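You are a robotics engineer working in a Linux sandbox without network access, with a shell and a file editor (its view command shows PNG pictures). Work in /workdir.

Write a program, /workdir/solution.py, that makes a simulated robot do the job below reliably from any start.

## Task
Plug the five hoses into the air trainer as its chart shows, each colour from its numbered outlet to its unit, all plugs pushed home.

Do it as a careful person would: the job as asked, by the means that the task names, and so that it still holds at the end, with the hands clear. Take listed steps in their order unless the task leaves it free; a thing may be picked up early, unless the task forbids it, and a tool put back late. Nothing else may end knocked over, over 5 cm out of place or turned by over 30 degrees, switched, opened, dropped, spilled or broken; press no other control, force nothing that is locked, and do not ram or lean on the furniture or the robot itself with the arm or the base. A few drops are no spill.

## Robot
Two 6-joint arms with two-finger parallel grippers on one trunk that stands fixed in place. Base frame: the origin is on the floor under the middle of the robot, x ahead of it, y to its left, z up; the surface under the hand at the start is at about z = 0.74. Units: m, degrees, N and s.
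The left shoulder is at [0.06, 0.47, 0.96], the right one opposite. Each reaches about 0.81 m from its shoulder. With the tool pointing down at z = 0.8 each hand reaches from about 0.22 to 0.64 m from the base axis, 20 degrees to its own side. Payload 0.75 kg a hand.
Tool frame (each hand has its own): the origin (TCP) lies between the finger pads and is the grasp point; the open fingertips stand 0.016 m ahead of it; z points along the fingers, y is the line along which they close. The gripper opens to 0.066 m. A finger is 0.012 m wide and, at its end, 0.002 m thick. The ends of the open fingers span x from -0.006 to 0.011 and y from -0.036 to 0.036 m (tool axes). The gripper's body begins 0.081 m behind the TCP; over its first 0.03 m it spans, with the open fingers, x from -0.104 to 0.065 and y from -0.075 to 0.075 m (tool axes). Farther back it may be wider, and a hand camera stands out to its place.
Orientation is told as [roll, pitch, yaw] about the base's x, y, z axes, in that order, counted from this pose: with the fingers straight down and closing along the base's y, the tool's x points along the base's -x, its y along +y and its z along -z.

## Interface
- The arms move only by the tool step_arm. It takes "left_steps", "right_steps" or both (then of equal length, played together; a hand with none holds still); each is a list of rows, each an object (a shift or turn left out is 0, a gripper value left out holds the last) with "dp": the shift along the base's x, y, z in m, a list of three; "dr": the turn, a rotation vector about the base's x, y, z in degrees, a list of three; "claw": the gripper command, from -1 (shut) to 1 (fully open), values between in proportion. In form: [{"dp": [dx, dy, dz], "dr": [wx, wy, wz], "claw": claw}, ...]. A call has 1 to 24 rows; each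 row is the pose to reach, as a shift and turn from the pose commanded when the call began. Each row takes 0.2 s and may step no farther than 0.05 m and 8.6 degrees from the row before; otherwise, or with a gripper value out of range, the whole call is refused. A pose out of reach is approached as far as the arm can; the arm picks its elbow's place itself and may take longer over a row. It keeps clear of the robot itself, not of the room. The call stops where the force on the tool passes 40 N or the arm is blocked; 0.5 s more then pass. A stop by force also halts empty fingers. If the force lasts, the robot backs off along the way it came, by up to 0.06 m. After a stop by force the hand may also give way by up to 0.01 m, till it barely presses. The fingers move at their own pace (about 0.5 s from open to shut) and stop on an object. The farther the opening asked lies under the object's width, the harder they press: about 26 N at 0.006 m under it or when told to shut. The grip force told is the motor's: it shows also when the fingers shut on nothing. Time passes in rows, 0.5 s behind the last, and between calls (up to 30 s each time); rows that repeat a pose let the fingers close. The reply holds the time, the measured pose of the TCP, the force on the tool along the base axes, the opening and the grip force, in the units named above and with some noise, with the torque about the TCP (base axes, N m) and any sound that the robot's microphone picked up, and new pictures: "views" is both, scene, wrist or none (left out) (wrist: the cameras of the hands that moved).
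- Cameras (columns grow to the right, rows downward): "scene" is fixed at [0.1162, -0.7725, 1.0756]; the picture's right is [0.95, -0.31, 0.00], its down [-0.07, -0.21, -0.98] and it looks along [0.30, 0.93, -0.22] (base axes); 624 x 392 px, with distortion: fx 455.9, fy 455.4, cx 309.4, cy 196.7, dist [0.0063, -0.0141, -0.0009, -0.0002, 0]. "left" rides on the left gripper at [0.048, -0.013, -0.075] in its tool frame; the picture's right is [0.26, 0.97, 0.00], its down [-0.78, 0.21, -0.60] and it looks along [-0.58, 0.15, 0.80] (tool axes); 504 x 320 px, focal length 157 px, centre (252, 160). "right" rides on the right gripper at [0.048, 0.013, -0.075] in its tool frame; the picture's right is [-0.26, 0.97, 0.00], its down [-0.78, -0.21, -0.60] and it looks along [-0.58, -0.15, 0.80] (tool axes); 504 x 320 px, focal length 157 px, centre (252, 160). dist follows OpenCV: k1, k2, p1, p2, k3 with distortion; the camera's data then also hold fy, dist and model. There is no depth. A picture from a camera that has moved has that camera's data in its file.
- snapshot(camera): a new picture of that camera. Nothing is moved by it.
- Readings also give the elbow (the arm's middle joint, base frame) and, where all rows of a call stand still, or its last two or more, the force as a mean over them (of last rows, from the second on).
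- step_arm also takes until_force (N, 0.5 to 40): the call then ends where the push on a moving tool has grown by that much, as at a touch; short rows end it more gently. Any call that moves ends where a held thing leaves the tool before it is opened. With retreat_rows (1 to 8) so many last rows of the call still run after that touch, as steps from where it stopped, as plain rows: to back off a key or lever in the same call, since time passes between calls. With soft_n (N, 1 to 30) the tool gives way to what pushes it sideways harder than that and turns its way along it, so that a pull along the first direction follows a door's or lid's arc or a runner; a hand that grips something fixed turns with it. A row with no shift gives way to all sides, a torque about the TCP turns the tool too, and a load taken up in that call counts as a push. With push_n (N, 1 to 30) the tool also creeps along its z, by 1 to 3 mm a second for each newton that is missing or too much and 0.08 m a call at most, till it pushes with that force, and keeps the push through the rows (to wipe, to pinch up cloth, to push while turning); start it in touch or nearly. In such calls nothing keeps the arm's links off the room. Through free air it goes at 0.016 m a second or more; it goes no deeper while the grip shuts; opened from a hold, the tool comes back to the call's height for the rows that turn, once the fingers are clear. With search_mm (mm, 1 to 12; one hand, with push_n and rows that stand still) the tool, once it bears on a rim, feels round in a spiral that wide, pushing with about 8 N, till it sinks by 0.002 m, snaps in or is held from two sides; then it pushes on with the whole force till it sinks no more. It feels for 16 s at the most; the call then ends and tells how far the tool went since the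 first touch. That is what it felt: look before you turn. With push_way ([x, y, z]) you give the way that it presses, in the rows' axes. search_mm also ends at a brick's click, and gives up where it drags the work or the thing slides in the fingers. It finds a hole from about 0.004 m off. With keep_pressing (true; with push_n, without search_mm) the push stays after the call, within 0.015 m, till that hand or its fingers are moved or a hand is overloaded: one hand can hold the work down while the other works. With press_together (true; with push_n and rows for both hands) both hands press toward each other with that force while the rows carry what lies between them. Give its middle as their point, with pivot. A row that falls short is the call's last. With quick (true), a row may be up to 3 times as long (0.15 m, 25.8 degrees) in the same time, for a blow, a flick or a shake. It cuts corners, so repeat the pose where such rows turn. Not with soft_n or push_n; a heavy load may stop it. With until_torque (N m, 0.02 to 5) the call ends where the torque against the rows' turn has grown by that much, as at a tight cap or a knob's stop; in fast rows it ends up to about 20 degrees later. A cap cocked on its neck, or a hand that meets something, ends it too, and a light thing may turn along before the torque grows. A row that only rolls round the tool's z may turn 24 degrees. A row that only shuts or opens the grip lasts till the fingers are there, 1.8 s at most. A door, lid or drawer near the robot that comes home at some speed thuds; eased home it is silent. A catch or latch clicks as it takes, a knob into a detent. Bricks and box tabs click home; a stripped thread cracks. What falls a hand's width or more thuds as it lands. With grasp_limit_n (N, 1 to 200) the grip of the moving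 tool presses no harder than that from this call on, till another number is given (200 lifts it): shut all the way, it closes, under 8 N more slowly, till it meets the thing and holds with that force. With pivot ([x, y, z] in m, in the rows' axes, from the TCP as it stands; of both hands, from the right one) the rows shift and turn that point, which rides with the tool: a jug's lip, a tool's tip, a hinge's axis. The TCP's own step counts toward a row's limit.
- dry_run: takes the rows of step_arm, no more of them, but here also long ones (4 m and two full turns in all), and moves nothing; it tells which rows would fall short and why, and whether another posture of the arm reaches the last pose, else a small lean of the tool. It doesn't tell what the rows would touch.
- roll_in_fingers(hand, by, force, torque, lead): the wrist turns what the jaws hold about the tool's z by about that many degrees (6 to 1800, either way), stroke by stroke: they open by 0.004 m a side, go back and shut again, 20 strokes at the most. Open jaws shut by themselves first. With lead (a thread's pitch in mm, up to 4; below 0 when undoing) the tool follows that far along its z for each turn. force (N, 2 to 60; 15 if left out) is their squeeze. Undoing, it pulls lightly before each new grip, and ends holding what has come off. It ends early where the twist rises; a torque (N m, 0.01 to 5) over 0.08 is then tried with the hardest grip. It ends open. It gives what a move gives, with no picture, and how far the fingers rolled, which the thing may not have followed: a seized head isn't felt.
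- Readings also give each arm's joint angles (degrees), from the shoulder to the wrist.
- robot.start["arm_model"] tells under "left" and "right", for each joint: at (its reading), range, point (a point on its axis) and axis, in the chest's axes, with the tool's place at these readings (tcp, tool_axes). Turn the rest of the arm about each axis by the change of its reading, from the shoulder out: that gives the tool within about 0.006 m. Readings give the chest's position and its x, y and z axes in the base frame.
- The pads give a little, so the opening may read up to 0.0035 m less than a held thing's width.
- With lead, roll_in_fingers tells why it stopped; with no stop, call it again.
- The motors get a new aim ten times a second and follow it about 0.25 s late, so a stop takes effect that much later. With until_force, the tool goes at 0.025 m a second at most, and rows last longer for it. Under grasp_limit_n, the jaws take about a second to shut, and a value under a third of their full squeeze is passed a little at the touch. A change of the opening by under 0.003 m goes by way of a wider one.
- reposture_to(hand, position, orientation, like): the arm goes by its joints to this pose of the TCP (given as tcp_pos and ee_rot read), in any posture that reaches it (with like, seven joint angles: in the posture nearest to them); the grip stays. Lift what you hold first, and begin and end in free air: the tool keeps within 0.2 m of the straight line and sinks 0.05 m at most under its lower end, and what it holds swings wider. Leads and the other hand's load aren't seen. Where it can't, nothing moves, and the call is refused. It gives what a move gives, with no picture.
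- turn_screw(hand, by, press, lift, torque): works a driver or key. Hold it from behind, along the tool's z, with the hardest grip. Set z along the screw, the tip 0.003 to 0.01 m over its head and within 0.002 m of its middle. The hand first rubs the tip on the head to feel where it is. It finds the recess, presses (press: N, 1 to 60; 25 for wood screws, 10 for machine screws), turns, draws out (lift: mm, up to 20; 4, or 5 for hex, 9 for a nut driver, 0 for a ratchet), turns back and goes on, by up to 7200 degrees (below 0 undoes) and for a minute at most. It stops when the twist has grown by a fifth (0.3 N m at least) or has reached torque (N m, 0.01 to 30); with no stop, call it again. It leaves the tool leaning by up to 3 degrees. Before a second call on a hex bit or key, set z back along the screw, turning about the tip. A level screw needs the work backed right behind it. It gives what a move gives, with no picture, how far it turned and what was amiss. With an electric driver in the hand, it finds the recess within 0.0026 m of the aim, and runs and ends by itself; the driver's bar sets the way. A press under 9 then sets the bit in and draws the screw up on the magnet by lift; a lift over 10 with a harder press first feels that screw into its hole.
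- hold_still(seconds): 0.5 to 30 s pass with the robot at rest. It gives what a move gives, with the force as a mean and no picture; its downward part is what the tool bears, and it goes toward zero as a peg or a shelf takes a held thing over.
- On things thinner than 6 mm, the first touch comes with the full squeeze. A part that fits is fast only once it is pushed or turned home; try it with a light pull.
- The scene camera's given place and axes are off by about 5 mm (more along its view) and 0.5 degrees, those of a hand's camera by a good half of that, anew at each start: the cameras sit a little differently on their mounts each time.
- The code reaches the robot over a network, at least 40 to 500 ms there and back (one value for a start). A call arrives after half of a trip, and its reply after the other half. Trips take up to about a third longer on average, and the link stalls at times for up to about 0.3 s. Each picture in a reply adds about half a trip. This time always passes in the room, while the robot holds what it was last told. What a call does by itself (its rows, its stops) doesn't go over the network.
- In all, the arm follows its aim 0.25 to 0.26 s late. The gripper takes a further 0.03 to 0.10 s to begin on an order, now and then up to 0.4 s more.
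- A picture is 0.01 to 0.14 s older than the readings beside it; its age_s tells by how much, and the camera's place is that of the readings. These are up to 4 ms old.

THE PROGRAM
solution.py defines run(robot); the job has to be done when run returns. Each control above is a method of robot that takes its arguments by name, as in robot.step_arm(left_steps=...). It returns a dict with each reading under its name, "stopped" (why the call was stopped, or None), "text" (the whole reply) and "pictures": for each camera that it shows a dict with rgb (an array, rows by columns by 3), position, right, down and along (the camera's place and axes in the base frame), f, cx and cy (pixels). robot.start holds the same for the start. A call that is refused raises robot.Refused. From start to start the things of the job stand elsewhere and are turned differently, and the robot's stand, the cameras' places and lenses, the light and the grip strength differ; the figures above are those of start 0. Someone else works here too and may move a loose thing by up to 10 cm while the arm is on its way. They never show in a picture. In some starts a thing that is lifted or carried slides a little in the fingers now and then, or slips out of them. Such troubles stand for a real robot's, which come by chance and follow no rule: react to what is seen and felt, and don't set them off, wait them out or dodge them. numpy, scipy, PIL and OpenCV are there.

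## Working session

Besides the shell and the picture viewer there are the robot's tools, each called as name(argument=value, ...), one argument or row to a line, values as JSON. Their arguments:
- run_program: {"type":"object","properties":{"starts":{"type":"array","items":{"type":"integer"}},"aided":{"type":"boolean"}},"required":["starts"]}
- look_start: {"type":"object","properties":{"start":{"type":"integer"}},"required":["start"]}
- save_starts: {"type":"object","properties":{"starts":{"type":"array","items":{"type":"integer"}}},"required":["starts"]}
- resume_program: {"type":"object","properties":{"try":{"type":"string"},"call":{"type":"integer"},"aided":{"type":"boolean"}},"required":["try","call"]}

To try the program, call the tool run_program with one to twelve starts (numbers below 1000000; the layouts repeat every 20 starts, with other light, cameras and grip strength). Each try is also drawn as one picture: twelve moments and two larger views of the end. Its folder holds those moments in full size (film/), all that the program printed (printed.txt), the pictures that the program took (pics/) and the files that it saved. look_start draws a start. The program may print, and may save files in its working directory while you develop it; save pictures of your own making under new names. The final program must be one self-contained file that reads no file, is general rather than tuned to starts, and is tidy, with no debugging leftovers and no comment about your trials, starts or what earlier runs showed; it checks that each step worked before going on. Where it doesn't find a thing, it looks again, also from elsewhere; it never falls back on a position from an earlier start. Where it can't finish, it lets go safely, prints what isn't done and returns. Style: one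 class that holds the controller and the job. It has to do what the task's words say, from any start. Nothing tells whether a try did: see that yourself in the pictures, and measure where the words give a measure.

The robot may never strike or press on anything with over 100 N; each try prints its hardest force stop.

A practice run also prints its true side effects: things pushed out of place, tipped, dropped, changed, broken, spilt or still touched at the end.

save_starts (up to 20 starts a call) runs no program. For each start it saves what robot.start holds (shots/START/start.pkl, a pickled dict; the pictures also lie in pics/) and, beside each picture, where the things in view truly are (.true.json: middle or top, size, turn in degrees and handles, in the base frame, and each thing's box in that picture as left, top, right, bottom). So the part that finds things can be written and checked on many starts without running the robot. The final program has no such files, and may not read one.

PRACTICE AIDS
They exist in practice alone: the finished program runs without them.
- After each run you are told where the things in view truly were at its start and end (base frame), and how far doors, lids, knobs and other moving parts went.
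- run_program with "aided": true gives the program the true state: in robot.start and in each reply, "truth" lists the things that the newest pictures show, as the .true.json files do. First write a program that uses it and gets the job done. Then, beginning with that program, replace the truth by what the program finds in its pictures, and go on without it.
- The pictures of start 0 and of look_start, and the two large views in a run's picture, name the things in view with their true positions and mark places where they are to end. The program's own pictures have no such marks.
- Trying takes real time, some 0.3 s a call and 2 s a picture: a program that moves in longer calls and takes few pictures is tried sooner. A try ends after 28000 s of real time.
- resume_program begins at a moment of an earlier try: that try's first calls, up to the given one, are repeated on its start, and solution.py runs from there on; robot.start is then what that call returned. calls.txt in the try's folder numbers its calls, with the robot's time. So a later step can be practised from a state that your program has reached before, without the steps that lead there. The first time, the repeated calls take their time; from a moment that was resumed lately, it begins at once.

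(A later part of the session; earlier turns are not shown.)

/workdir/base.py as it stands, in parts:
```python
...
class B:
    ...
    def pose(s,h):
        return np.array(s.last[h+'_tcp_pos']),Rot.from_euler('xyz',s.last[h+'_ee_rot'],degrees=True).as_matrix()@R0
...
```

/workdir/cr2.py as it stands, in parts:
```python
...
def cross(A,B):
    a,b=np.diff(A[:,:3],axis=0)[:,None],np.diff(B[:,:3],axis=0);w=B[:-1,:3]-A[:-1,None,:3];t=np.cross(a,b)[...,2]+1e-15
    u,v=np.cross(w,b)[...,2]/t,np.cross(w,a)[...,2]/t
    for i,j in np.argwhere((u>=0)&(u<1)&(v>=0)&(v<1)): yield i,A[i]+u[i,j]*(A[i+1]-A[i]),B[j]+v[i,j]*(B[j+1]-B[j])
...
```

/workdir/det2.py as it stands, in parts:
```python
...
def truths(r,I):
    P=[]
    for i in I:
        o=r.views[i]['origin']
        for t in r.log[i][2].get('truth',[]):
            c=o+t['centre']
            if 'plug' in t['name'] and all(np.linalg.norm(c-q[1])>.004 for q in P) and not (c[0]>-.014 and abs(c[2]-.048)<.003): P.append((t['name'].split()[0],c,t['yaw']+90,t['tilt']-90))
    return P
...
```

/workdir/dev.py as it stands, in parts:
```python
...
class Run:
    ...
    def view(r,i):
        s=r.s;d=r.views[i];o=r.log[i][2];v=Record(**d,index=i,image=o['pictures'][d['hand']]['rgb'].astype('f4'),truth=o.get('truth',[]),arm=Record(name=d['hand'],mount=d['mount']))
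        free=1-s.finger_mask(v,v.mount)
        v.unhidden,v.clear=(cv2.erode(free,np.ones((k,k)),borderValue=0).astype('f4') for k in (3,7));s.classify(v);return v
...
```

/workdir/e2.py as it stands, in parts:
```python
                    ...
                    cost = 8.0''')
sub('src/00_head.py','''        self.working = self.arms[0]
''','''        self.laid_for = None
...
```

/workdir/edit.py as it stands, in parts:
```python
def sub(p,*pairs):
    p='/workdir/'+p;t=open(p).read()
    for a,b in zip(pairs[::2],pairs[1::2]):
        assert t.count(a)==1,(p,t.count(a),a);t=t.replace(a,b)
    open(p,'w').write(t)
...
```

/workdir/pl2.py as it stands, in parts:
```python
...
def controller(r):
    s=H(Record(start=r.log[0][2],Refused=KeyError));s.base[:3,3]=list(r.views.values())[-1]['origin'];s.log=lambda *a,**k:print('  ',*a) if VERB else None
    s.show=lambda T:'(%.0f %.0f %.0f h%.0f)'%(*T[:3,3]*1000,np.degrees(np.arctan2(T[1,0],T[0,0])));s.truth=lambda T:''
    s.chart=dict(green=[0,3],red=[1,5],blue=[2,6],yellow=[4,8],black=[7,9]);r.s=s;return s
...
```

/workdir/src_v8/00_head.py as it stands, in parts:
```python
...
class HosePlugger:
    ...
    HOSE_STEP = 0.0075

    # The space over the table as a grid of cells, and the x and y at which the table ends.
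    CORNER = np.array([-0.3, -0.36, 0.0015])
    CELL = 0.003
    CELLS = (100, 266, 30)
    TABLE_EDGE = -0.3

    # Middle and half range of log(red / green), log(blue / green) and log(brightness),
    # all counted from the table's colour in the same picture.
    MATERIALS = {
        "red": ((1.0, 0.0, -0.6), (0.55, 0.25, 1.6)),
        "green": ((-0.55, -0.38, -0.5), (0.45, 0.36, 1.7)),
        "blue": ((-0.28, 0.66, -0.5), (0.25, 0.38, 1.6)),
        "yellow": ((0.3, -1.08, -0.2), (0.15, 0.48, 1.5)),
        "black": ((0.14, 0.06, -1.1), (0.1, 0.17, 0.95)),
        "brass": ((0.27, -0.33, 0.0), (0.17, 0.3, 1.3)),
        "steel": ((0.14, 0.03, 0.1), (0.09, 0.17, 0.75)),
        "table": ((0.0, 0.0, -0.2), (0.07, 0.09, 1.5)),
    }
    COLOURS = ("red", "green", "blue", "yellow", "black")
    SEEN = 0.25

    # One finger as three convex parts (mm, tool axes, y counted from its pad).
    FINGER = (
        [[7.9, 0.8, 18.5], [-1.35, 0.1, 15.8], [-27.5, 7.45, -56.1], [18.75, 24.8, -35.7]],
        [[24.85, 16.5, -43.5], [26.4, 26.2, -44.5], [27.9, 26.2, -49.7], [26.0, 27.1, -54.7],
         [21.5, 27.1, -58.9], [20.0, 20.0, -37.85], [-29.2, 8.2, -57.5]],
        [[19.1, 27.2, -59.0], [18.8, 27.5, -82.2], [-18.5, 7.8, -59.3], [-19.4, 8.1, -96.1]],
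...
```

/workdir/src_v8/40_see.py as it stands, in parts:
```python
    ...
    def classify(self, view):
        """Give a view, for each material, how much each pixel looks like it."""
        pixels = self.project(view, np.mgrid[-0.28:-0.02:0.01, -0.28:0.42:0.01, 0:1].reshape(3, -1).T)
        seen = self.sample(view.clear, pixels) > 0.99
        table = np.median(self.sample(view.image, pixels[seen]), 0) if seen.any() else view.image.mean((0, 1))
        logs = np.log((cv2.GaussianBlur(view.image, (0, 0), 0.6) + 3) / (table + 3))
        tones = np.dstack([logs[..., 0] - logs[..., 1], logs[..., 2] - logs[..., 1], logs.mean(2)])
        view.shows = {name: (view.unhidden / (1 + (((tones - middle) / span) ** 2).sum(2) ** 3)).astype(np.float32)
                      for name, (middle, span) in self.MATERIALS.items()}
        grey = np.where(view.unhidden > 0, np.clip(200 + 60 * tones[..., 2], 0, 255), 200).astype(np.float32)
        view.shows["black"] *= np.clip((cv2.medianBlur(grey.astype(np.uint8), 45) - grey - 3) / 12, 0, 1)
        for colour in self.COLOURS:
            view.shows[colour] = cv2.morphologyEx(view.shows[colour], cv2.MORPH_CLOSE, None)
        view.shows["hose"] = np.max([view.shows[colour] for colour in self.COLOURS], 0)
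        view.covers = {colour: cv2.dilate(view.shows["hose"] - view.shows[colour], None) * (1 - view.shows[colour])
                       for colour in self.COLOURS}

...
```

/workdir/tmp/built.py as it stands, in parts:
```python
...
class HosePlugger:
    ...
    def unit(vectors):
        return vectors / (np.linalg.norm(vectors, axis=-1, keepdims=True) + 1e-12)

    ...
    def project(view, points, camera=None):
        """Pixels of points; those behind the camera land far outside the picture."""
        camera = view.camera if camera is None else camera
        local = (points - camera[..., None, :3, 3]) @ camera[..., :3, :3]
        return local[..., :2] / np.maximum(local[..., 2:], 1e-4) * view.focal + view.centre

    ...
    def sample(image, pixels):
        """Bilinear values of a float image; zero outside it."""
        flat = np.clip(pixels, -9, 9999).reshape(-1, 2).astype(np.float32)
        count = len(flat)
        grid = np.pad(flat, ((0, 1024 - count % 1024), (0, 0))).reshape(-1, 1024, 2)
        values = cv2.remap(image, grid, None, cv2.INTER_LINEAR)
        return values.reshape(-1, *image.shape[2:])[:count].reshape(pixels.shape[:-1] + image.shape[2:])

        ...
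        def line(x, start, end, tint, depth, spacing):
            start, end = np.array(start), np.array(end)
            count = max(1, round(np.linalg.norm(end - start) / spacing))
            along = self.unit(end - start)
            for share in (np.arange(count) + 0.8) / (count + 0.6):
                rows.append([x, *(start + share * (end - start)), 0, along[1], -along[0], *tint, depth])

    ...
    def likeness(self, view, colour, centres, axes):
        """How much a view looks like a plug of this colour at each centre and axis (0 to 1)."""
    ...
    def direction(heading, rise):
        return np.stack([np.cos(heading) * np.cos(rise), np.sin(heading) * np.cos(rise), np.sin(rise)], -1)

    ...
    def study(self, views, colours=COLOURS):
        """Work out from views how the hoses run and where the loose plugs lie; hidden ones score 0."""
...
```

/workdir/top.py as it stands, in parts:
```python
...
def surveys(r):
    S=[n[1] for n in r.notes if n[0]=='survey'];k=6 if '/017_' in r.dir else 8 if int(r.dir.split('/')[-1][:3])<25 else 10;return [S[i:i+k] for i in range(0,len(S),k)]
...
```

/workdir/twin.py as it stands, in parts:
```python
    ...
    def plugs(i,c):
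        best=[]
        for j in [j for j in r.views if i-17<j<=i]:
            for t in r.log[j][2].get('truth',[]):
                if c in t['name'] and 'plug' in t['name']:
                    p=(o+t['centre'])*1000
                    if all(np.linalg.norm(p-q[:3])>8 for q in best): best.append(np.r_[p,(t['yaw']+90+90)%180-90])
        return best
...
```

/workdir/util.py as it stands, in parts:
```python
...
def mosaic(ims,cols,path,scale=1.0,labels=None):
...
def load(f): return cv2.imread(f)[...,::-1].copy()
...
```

View /workdir/tmp/m.png

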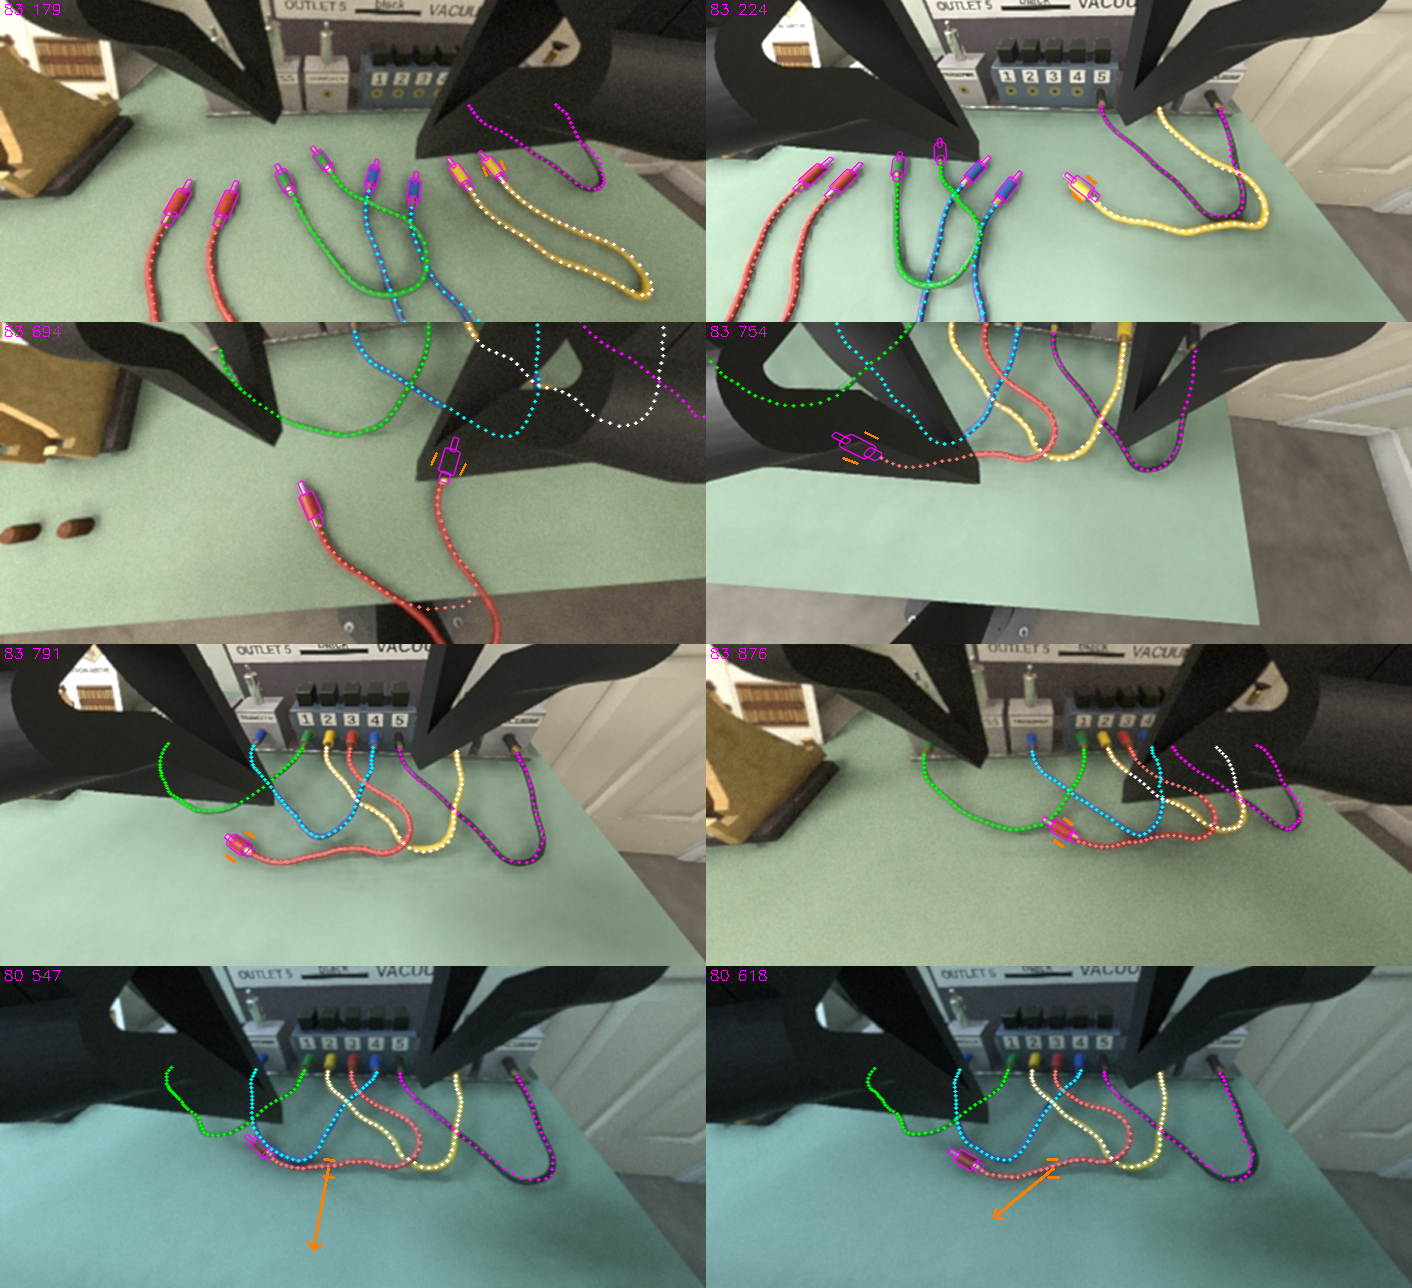

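```bash
cd /workdir && awk '$1>=240 && $1<=390' runs/025_start83/dev.txt | grep -v '  at' | cut -c1-150; grep -h 'doubt yellow' runs/025_start9[378]/dev.txt | cut -c1-120; cat > t69.py <<'E'
from pl2 import *
np.set_printoptions(precision=2,linewidth=200,suppress=True)
ims=[];L=[]
for n,k in(('83',249),('98',227)):
    r=Run('025_start'+n);s=controller(r);I=[x for x in surveys(r) if x[0]<=k][-1];V=[r.view(i) for i in I];s.plugged=V[0].plugged;s.study(V,['yellow']);p=s.plugs[0]
    print(n,p.score,s.show(p.pose))
    for v in V:
        px=s.project(v,p.pose[None,:3,3])
        if s.sample(v.clear,px)[0]>.5:
            print(' ',v.index,'%.2f'%s.likeness(v,'yellow',p.pose[None,:3,3],p.pose[None,:3,0])[0],'d %.2f'%np.linalg.norm(v.camera[:3,3]-p.pose[:3,3]),s.sample(v.image,px))
            f=lambda im:cv2.resize(cv2.getRectSubPix(im.astype('f4'),(60,50),tuple(map(float,px[0]))),None,fx=4,fy=4).clip(0,255).astype('u1')
            ims.append(np.vstack([f(v.image),f(np.dstack([v.shows['yellow'],v.shows['brass'],v.shows['steel']])*255)]));L.append(v.index)
mosaic(ims,6,'tmp/m.png',1,L)
E
python t69.py
```

```text
241   doubt yellow (-137.1 -46.5 10.3 h44 p-16) 0.27 fit 0.41 free 0.43 [-0.16 -0.07  0.01]
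241 survey {9: 'black', 7: 'black', 8: 'yellow'} 7
241   tug yellow right at [-168.78  -99.56   16.67] by [-69.29  28.7    0.  ] cost 7.5
249   doubt yellow (-162.5 -190.3 12.2 h-67 p-27) 0.00 fit 0.30 free 0.48 [-0.16 -0.07  0.  ]
249 seek yellow [-0.16 -0.05  0.  ]
249   tug yellow right at [-171.19  -94.57   16.67] by [-69.29  28.7    0.  ] cost 7.3
249 TAKE yellow 4 tug right
252   doubt yellow (-135.7 -46.7 8.6 h47 p-6) 0.00 fit 0.49 free 0.49 [-0.16 -0.07  0.  ]
252   grip 0 0.02 [-0.07  0.    0.    0.    0.    0.  ] cost 7.4 [-174.39 -145.57   16.67]
260   closed 0.0054
288   doubt yellow (-134.2 -50.3 7.8 h49 p-2) 0.29 fit 0.44 free 0.43 [-0.16 -0.08  0.  ]
288 survey {9: 'black', 7: 'black', 8: 'yellow'} 7
288   yellow 4 (-134.2 -50.3 7.8 h49 p-2) score 0.29 drawback -16.0 snag 0 right t20 o0.030 s4 cost 0.3
296   doubt yellow (-135.3 -51.7 9.5 h37 p-12) 0.00 fit 0.48 free 0.50 [-0.16 -0.07  0.  ]
296 seek yellow [-0.13 -0.05  0.  ]
296   tug yellow right at [-165.39  -90.14   16.67] by [-53.03  53.03   0.  ] cost 7.6
296 TAKE yellow 4 tug right
299   doubt yellow (-135.2 -51.2 9.9 h38 p-13) 0.00 fit 0.48 free 0.51 [-0.16 -0.07  0.  ]
299   grip 0 0.02 [-0.05  0.05  0.    0.    0.    0.  ] cost 7.6 [-163.23  -87.45   16.67]
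304   closed 0.0051
331   doubt yellow (-131.6 -50.1 9.9 h42 p-14) 0.29 fit 0.42 free 0.42 [-0.16 -0.07  0.  ]
331 survey {9: 'black', 7: 'black', 8: 'yellow'} 7
331   yellow 4 (-131.6 -50.1 9.9 h42 p-14) score 0.29 drawback -16.0 snag 0 right t26 o0.030 s4 cost 0.1
339   doubt yellow (-131.1 -51.3 9.9 h37 p-13) 0.00 fit 0.47 free 0.49 [-0.16 -0.07  0.01]
339 seek yellow [-0.13 -0.05  0.  ]
339   tug yellow right at [-165.3  -109.59   16.67] by [-53.03 -53.03   0.  ] cost 7.8
339 TAKE yellow 4 tug right
343 not located
343   doubt yellow (-131.6 -49.9 10.7 h52 p5) 0.00 fit 0.49 free 0.49 [-0.16 -0.07  0.  ]
343   grip 0 0.02 [-0.05 -0.05  0.    0.    0.    0.  ] cost 7.8 [-164.77 -108.01   16.67]
350   closed 0.0051
378   doubt yellow (-231.6 -95.8 7.5 h95 p0) 0.41 fit 0.47 free 0.46 [-0.23 -0.13  0.01]
378 survey {9: 'black', 7: 'black', 8: 'yellow'} 7
378   yellow 4 (-231.6 -95.8 7.5 h95 p0) score 0.41 drawback -16.0 snag 0 right t26 o0.030 s4 cost 0.1
378 TAKE yellow 4 4 right
381   doubt yellow (-230.7 -95.0 8.8 h95 p-7) 0.28 fit 0.44 free 0.44 [-0.23 -0.13  0.01]
381 again (-230.7 -95.0 8.8 h95 p-7) 0.28
381 refined (-234.0 -94.6 8.3 h92 p7) true(-234.9 -95.0 7.8 h91 p2)
381   grip 26 0.03 4 cost 0.1 [-233.79 -100.81   19.05]
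386   closed 0.0134
54   doubt yellow (-70.0 -66.1 7.1 h25 p-0) 0.48 fit 0.46 free 0.45 [-0.1  -0.08  0.01]
114   doubt yellow (-173.5 -190.8 8.1 h-174 p-6) 0.39 fit 0.29 free 0.45 [-0.09 -0.07  0.04]
169   doubt yellow (-175.6 -176.5 7.6 h-176 p0) 0.44 fit 0.26 free 0.46 [-0.13 -0.02  0.  ]
176   doubt yellow (-176.5 -176.0 7.8 h-174 p-2) 0.42 fit 0.29 free 0.54 [-0.14 -0.02  0.  ]
179   doubt yellow (-175.7 -176.5 7.5 h-176 p0) 0.44 fit 0.31 free 0.55 [-0.14 -0.03  0.01]
230   doubt yellow (-99.8 -29.1 9.0 h41 p-9) 0.49 fit 0.49 free 0.48 [-0.13 -0.06  0.01]
167   doubt yellow (-45.5 -73.9 7.5 h20 p0) 0.30 fit 0.45 free 0.44 [-0.07 -0.08  0.  ]
243   doubt yellow (-57.7 -12.3 8.9 h106 p8) 0.37 fit 0.33 free 0.42 [-0.08 -0.08  0.01]
300   doubt yellow (-45.4 -73.7 7.4 h11 p0) 0.37 fit 0.43 free 0.42 [-0.08 -0.08  0.01]
354   doubt yellow (-46.5 -74.3 7.5 h17 p-0) 0.32 fit 0.45 free 0.44 [-0.08 -0.08  0.  ]
412   doubt yellow (-59.9 -26.5 7.7 h3 p-1) 0.00 fit 0.42 free 0.42 [-0.09 -0.03  0.  ]
419   doubt yellow (-60.0 -26.6 8.9 h11 p-8) 0.00 fit 0.50 free 0.50 [-0.09 -0.03  0.01]
427   doubt yellow (-60.0 -23.0 7.6 h-152 p-0) 0.00 fit 0.23 free 0.54 [-0.09 -0.03  0.01]
430   doubt yellow (-55.0 -21.8 7.7 h9 p0) 0.00 fit 0.55 free 0.54 [-0.09 -0.03  0.01]
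219   doubt yellow (-130.7 -45.7 7.7 h48 p1) 0.40 fit 0.43 free 0.42 [-0.16 -0.07  0.01]
227   doubt yellow (-130.4 -45.7 7.6 h46 p1) 0.32 fit 0.52 free 0.52 [-0.16 -0.07  0.01]
230   doubt yellow (-130.6 -45.5 8.2 h47 p4) 0.35 fit 0.53 free 0.52 [-0.16 -0.07  0.01]
83 0.0 (-160 -48 9 h80)
  224 0.00 d 0.28 [[154.07 175.07 154.07]]
  226 0.00 d 0.24 [[159.47 180.03 161.  ]]
  234 0.01 d 0.35 [[ 94.74 104.44  83.36]]
98 0.3986455009789194 (-131 -46 8 h47)
  201 0.36 d 0.27 [[251.91 217.72  66.5 ]]
  203 0.41 d 0.30 [[235.07 205.54  90.62]]
  205 0.43 d 0.25 [[235.04 201.68  74.03]]
  207 0.52 d 0.30 [[212.75 171.8   42.2 ]]
  211 0.78 d 0.31 [[224.32 182.34  52.7 ]]
  213 0.47 d 0.34 [[239.27 197.7   69.39]]
  217 0.55 d 0.43 [[241.29 203.03  67.54]]
```

View /workdir/tmp/m.png

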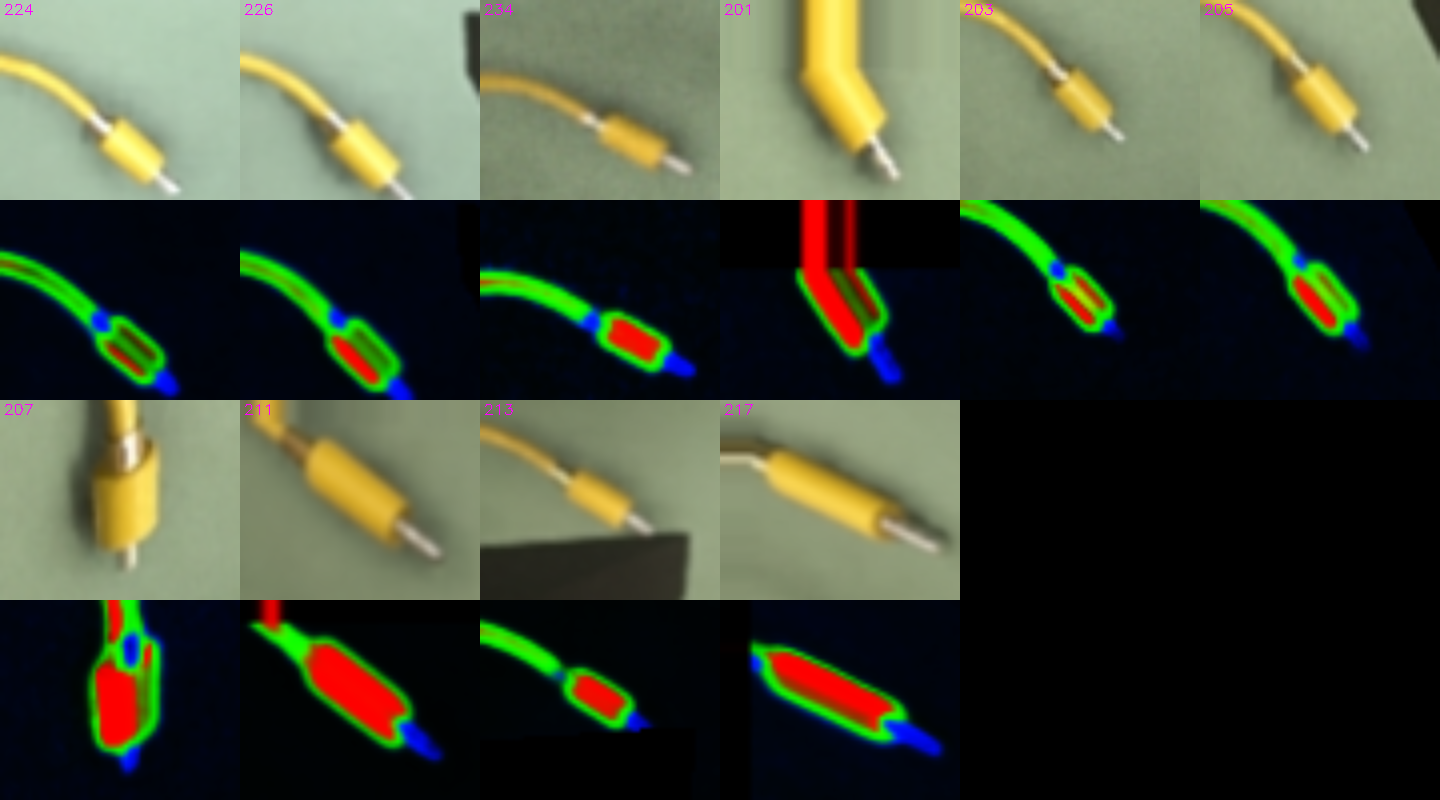

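```bash
cd /workdir && cat > tone.py <<'E'
from pl2 import *
D=[]
for d in sorted(glob.glob('runs/02[01235]_*')):
    n=os.path.basename(d)
    try: r=Run(n)
    except Exception as e: continue
    s=controller(r);SS=surveys(r)
    for I in (SS[0],SS[min(3,len(SS)-1)]):
      T=truths(r,I)
      for i in I:
        v=r.view(i)
        px=s.project(v,np.mgrid[-0.28:-0.02:0.01,-0.28:0.42:0.01,0:1].reshape(3,-1).T);ok=s.sample(v.clear,px)>.99;table=np.median(s.sample(v.image,px[ok]),0);bl=cv2.GaussianBlur(v.image,(0,0),.6)
        for c,p,h,t in T:
            if abs(p[2]-.0075)>.002: continue
            best=None
            for ax in (s.direction(np.radians(h),0),-s.direction(np.radians(h),0)):
                cen=p-.002*ax;l=s.likeness(v,c,cen[None],ax[None])[0]+.1*ax[0]
                if best is None or l>best[0]: best=(l,cen,ax)
            l,cen,ax=best;ac=s.unit(np.cross(v.camera[:3,3]-cen,ax));dist=np.linalg.norm(v.camera[:3,3]-cen)
            for part,sp in(('body',[(x,y) for x in(-8,-3,3,8) for y in(-5,-2.5,0,2.5,5)]),('ferrule',[(x,y) for x in(-17,-19) for y in(-2,0,2)]),('hose',[(x,0) for x in(-28,-31)])):
                q=s.project(v,np.array([cen+x*ax/1e3+y*ac/1e3 for x,y in sp]))
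                if s.sample(v.clear,q).min()>.99 and dist<.36: D.append((n,v.arm.name,c,part,dist,table,s.sample(bl,q),s.sample(v.shows[c],q).mean()))
pickle.dump(D,open('tmp/tone.pkl','wb'))
E
time python tone.py; cat > tone2.py <<'E'
import pickle,numpy as np,cv2,collections
D=pickle.load(open('tmp/tone.pkl','rb'))
for c in('red','green','blue','yellow','black'):
    G=collections.defaultdict(list)
    for d in D:
        if d[2]==c and d[3]=='body': G[d[0][9:]+d[1][0]].append(d[7])
    x=sorted((np.median(v),k) for k,v in G.items() if len(v)>2);print(c,' '.join('%s:%.2f'%(k,m) for m,k in x[:8]),'median %.2f'%x[len(x)//2][0])
im=np.full((700,1500,3),255,'u1');C=dict(red=(0,0,255),green=(0,160,0),blue=(255,0,0),yellow=(0,200,230),black=(0,0,0))
for d in D:
    L=np.log((d[6]+3)/(d[5]+3));col=C[d[2]] if d[3]=='body' else (255,0,255) if d[3]=='ferrule' else None
    if col is not None:
        for l in L[::3 if d[3]=='body' else 2]:
            a,b,m=l[0]-l[1],l[2]-l[1],l.mean()
            for x,y in((400+a*250,280-b*250),(1300+m*200,280-b*250)):
                if 0<=x<1500 and 0<=y<700: im[int(y),int(x)]=col
for x in(400,1300): cv2.line(im,(x,0),(x,700),(180,180,180))
for y in(280,405,530): cv2.line(im,(0,y),(1500,y),(180,180,180))
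from dev import H
for k,(m,sp) in H.MATERIALS.items(): cv2.ellipse(im,(int(400+m[0]*250),int(280-m[1]*250)),(int(sp[0]*250),int(sp[1]*250)),0,0,360,(90,90,90))
cv2.imwrite('tmp/m.png',im)
E
python tone2.py
```

```text
Traceback (most recent call last):
  File "/workdir/tone.py", line 7, in <module>
    s=controller(r);SS=surveys(r)
  File "/workdir/pl2.py", line 4, in controller
    s=H(Record(start=r.log[0][2],Refused=KeyError));s.base[:3,3]=list(r.views.values())[-1]['origin'];s.log=lambda *a,**k:print('  ',*a) if VERB else None
                                                                 ~~~~~~~~~~~~~~~~~~~~~~^^^^
IndexError: list index out of range

real	0m42.063s
user	0m38.650s
sys	0m2.152s
Traceback (most recent call last):
  File "/workdir/tone2.py", line 2, in <module>
    D=pickle.load(open('tmp/tone.pkl','rb'))
                  ~~~~^^^^^^^^^^^^^^^^^^^^^
FileNotFoundError: [Errno 2] No such file or directory: 'tmp/tone.pkl'
```

View /workdir/tmp/m.png

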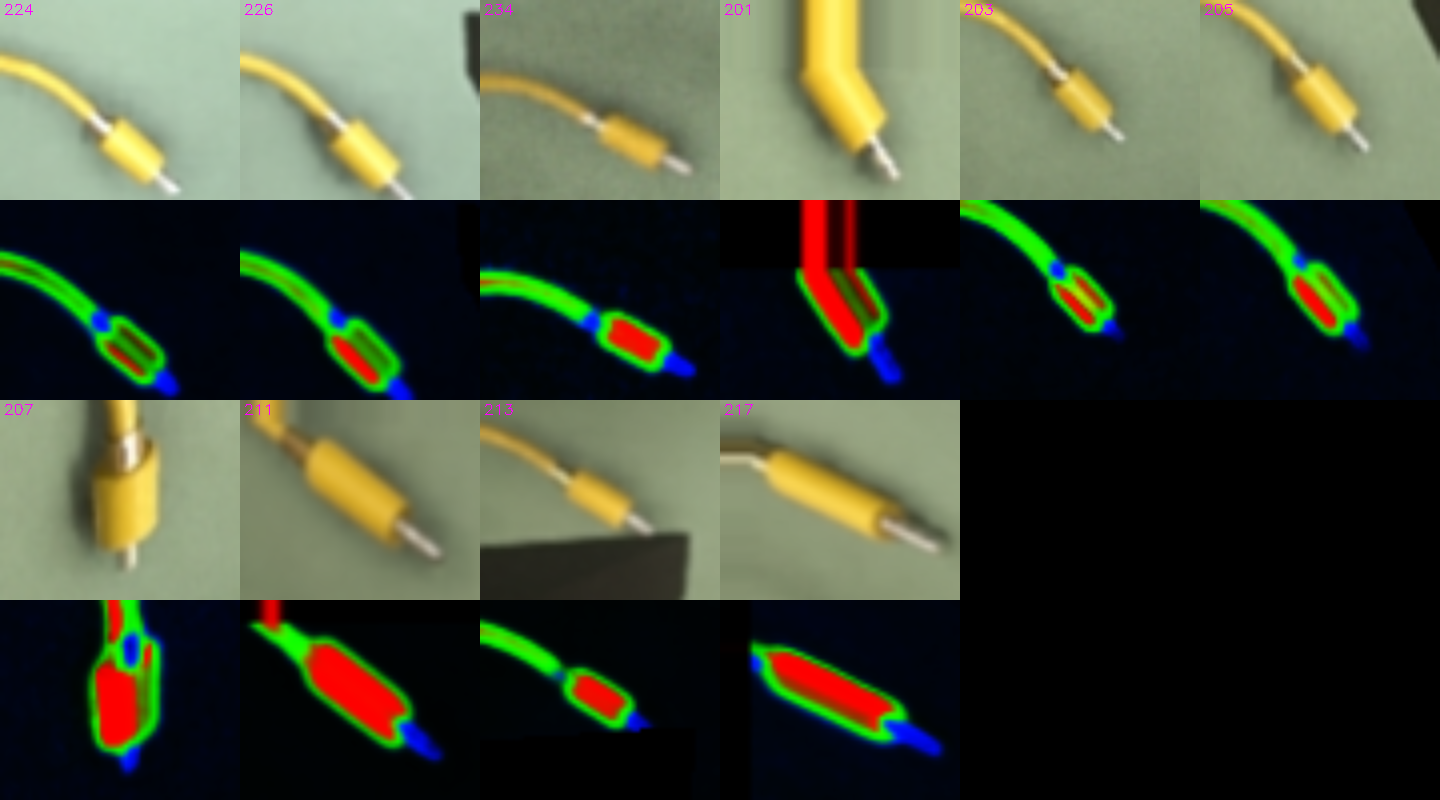

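```bash
cd /workdir && sed -i 's/    try: r=Run(n)$/    try: r=Run(n);s=controller(r)/; s/    s=controller(r);SS=/    SS=/; s/except Exception as e: continue/except Exception as e: print(n,e);continue/' tone.py && python tone.py && python tone2.py
```

```text
020_start0 [Errno 2] No such file or directory: '/workdir/runs/020_start0/log.pkl'
020_start3 [Errno 2] No such file or directory: '/workdir/runs/020_start3/log.pkl'
022_start58 list index out of range
red 93l:0.94 67l:0.96 51l:0.96 98l:0.96 33l:0.97 16l:0.97 44l:0.98 8l:0.98 median 0.99
green 8l:0.83 31r:0.89 80r:0.90 51r:0.92 71r:0.92 10l:0.94 40r:0.95 16l:0.95 median 0.99
blue 50r:0.81 53r:0.82 42l:0.82 10r:0.84 90r:0.84 62l:0.85 33r:0.87 8r:0.87 median 0.96
yellow 81r:0.73 83r:0.73 23r:0.79 57r:0.83 81l:0.84 90r:0.85 21r:0.85 80r:0.86 median 0.95
black 80r:0.62 54r:0.71 71r:0.73 78r:0.74 69r:0.74 11r:0.75 31r:0.75 17r:0.75 median 0.84
```

View /workdir/tmp/m.png

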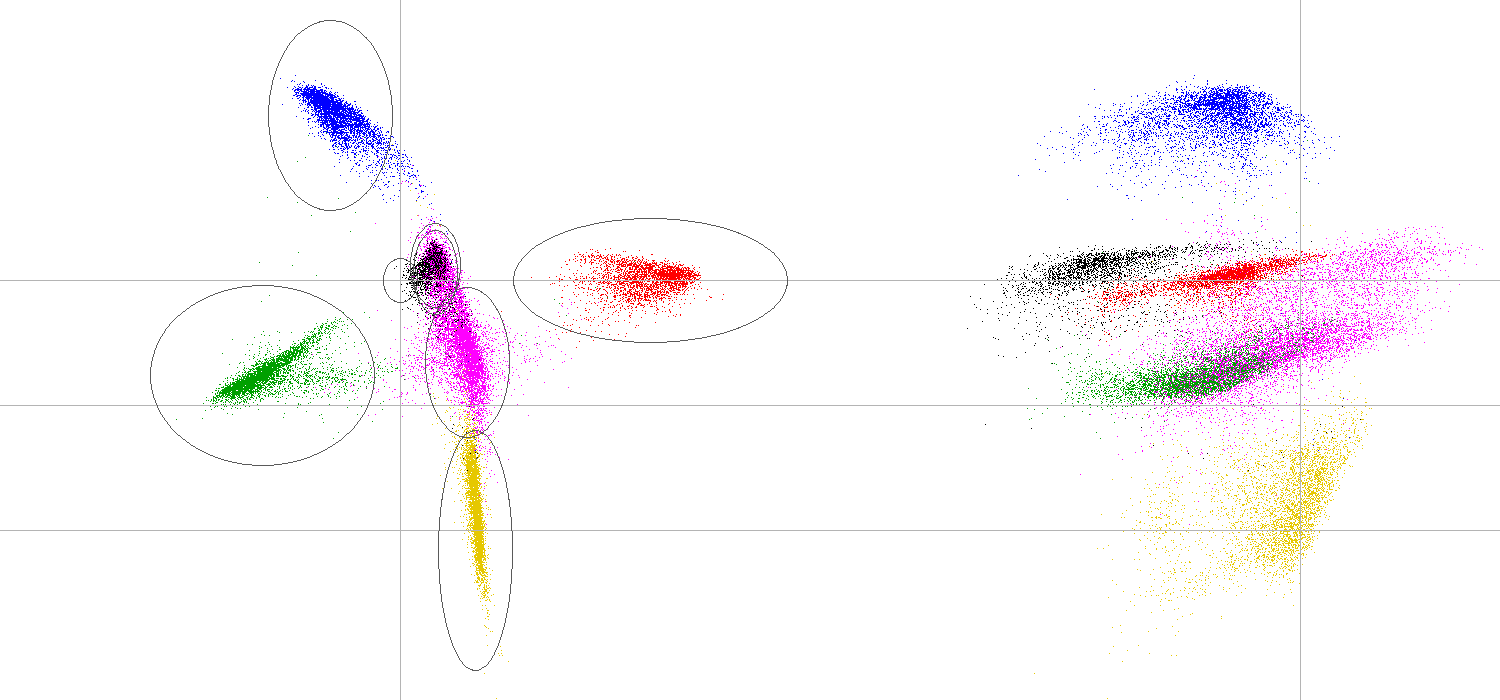

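```bash
cd /workdir && python - <<'E'
from edit import *
sub('src/40_see.py','''        view.shows = {name: (view.unhidden / (1 + (((tones - middle) / span) ** 2).sum(2) ** 3)).astype(np.float32)
                      for name, (middle, span) in self.MATERIALS.items()}
''','''        view.shows = {}
        for name, (middle, span, paling) in self.MATERIALS.items():
            misses = (tones - middle) @ [[1, 0, 0], [0, 1, 0], [0, -paling, 1]] / span
            view.shows[name] = (view.unhidden / (1 + (misses ** 2).sum(2) ** 3)).astype(np.float32)
''')
t=open('src/00_head.py').read();a=t.index('    # Middle and half range');b=t.index('    COLOURS =')
t=t[:a]+'''    # Middle and half range of log(red / green), log(blue / green) and log(brightness), all counted from the
    # table's colour in the same picture, and how fast the second grows with the third as a material pales.
    MATERIALS = {
        "red": ((1.0, 0.0, -0.6), (0.55, 0.25, 1.6), 0),
        "green": ((-0.55, -0.38, -0.5), (0.45, 0.36, 1.7), 0),
        "blue": ((-0.28, 0.66, -0.5), (0.25, 0.38, 1.6), 0),
        "yellow": ((0.26, -1.1, -0.1), (0.22, 0.58, 1.6), 0.37),
        "black": ((0.14, 0.06, -1.1), (0.1, 0.17, 0.95), 0),
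        "brass": ((0.27, -0.33, 0.0), (0.17, 0.3, 1.3), 0.2),
        "steel": ((0.14, 0.03, 0.1), (0.09, 0.17, 0.75), 0),
        "table": ((0.0, 0.0, -0.2), (0.07, 0.09, 1.5), 0),
    }
'''+t[b:]
open('src/00_head.py','w').write(t)
E
grep -n 'MATERIALS\|"table"' src/*.py | cut -c1-170; cat > yb.py <<'E'
from pl2 import *
old=dict(H.MATERIALS,yellow=((0.3,-1.08,-0.2),(0.15,0.48,1.5),0),brass=((0.27,-0.33,0.0),(0.17,0.3,1.3),0));new=H.MATERIALS
C=[('025_start83',249),('025_start83',378),('025_start98',227),('025_start93',114),('025_start93',169),('025_start97',167),('025_start97',243),('025_start97',412),('025_start81',60),('021_start22',283),('021_start22',348),('021_start23',60),('022_start57',60),('025_start90',60),('025_start80',60),('021_start21',60)]
R={}
for n,k in C[int(sys.argv[1])*8:][:8]:
    if n not in R: R={n:Run(n)};controller(R[n])
    r=R[n];s=r.s;I=[x for x in surveys(r) if x[0]<=k][-1];T=[t for t in truths(r,I) if t[0]=='yellow'];out=[]
    for M in (old,new):
        H.MATERIALS=M;V=[r.view(i) for i in I];s.plugged=V[0].plugged;s.plugs=[];s.study(V,['yellow'])
        out.append(' '.join('%.2f/%.0f'%(p.score,min([np.linalg.norm(p.pose[:3,3]+.002*p.pose[:3,0]-t[1]) for t in T],default=1)*1000) for p in s.plugs))
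    print(n,k,' -> '.join(out),flush=True)
E
(python yb.py 0 > tmp/a.txt 2>&1 & sleep 2; python yb.py 1 > tmp/b.txt 2>&1; wait); cat tmp/a.txt tmp/b.txt
```

```text
src/00_head.py:50:    MATERIALS = {
src/00_head.py:58:        "table": ((0.0, 0.0, -0.2), (0.07, 0.09, 1.5), 0),
src/35_start.py:97:            bars.append(np.array([red - green, blue - green]) + self.MATERIALS["steel"][0][:2])
src/35_start.py:98:        hoses = np.array([self.MATERIALS[colour][0][:2] for colour in self.COLOURS])
src/40_see.py:12:        for name, (middle, span, paling) in self.MATERIALS.items():
025_start83 249 0.00/22 -> 0.60/1
025_start83 378 0.41/3 -> 0.69/2
025_start98 227 0.40/2 -> 0.71/1
025_start93 114 0.41/1 0.00/14 -> 0.49/1 0.45/5
025_start93 169 0.59/3 0.00/16 -> 0.72/1 0.49/4
025_start97 167 0.67/1 0.30/1 -> 0.77/1 0.34/1
025_start97 243 0.41/5 0.00/12 -> 0.60/5 0.36/1
025_start97 412 0.31/1 0.00/12 -> 0.34/0 0.00/16
025_start81 60 0.64/1 0.44/1 -> 0.71/1 0.67/4
021_start22 283 0.64/1 0.41/1 -> 0.76/1 0.44/1
021_start22 348 0.60/1 -> 0.68/1
021_start23 60 0.73/1 0.70/2 -> 0.86/1 0.83/2
022_start57 60 0.65/1 0.50/2 -> 0.75/1 0.66/2
025_start90 60 0.65/1 0.62/1 -> 0.81/1 0.77/1
025_start80 60 0.66/1 0.57/1 -> 0.86/2 0.74/1
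021_start21 60 0.71/1 0.68/1 -> 0.77/1 0.75/1
```

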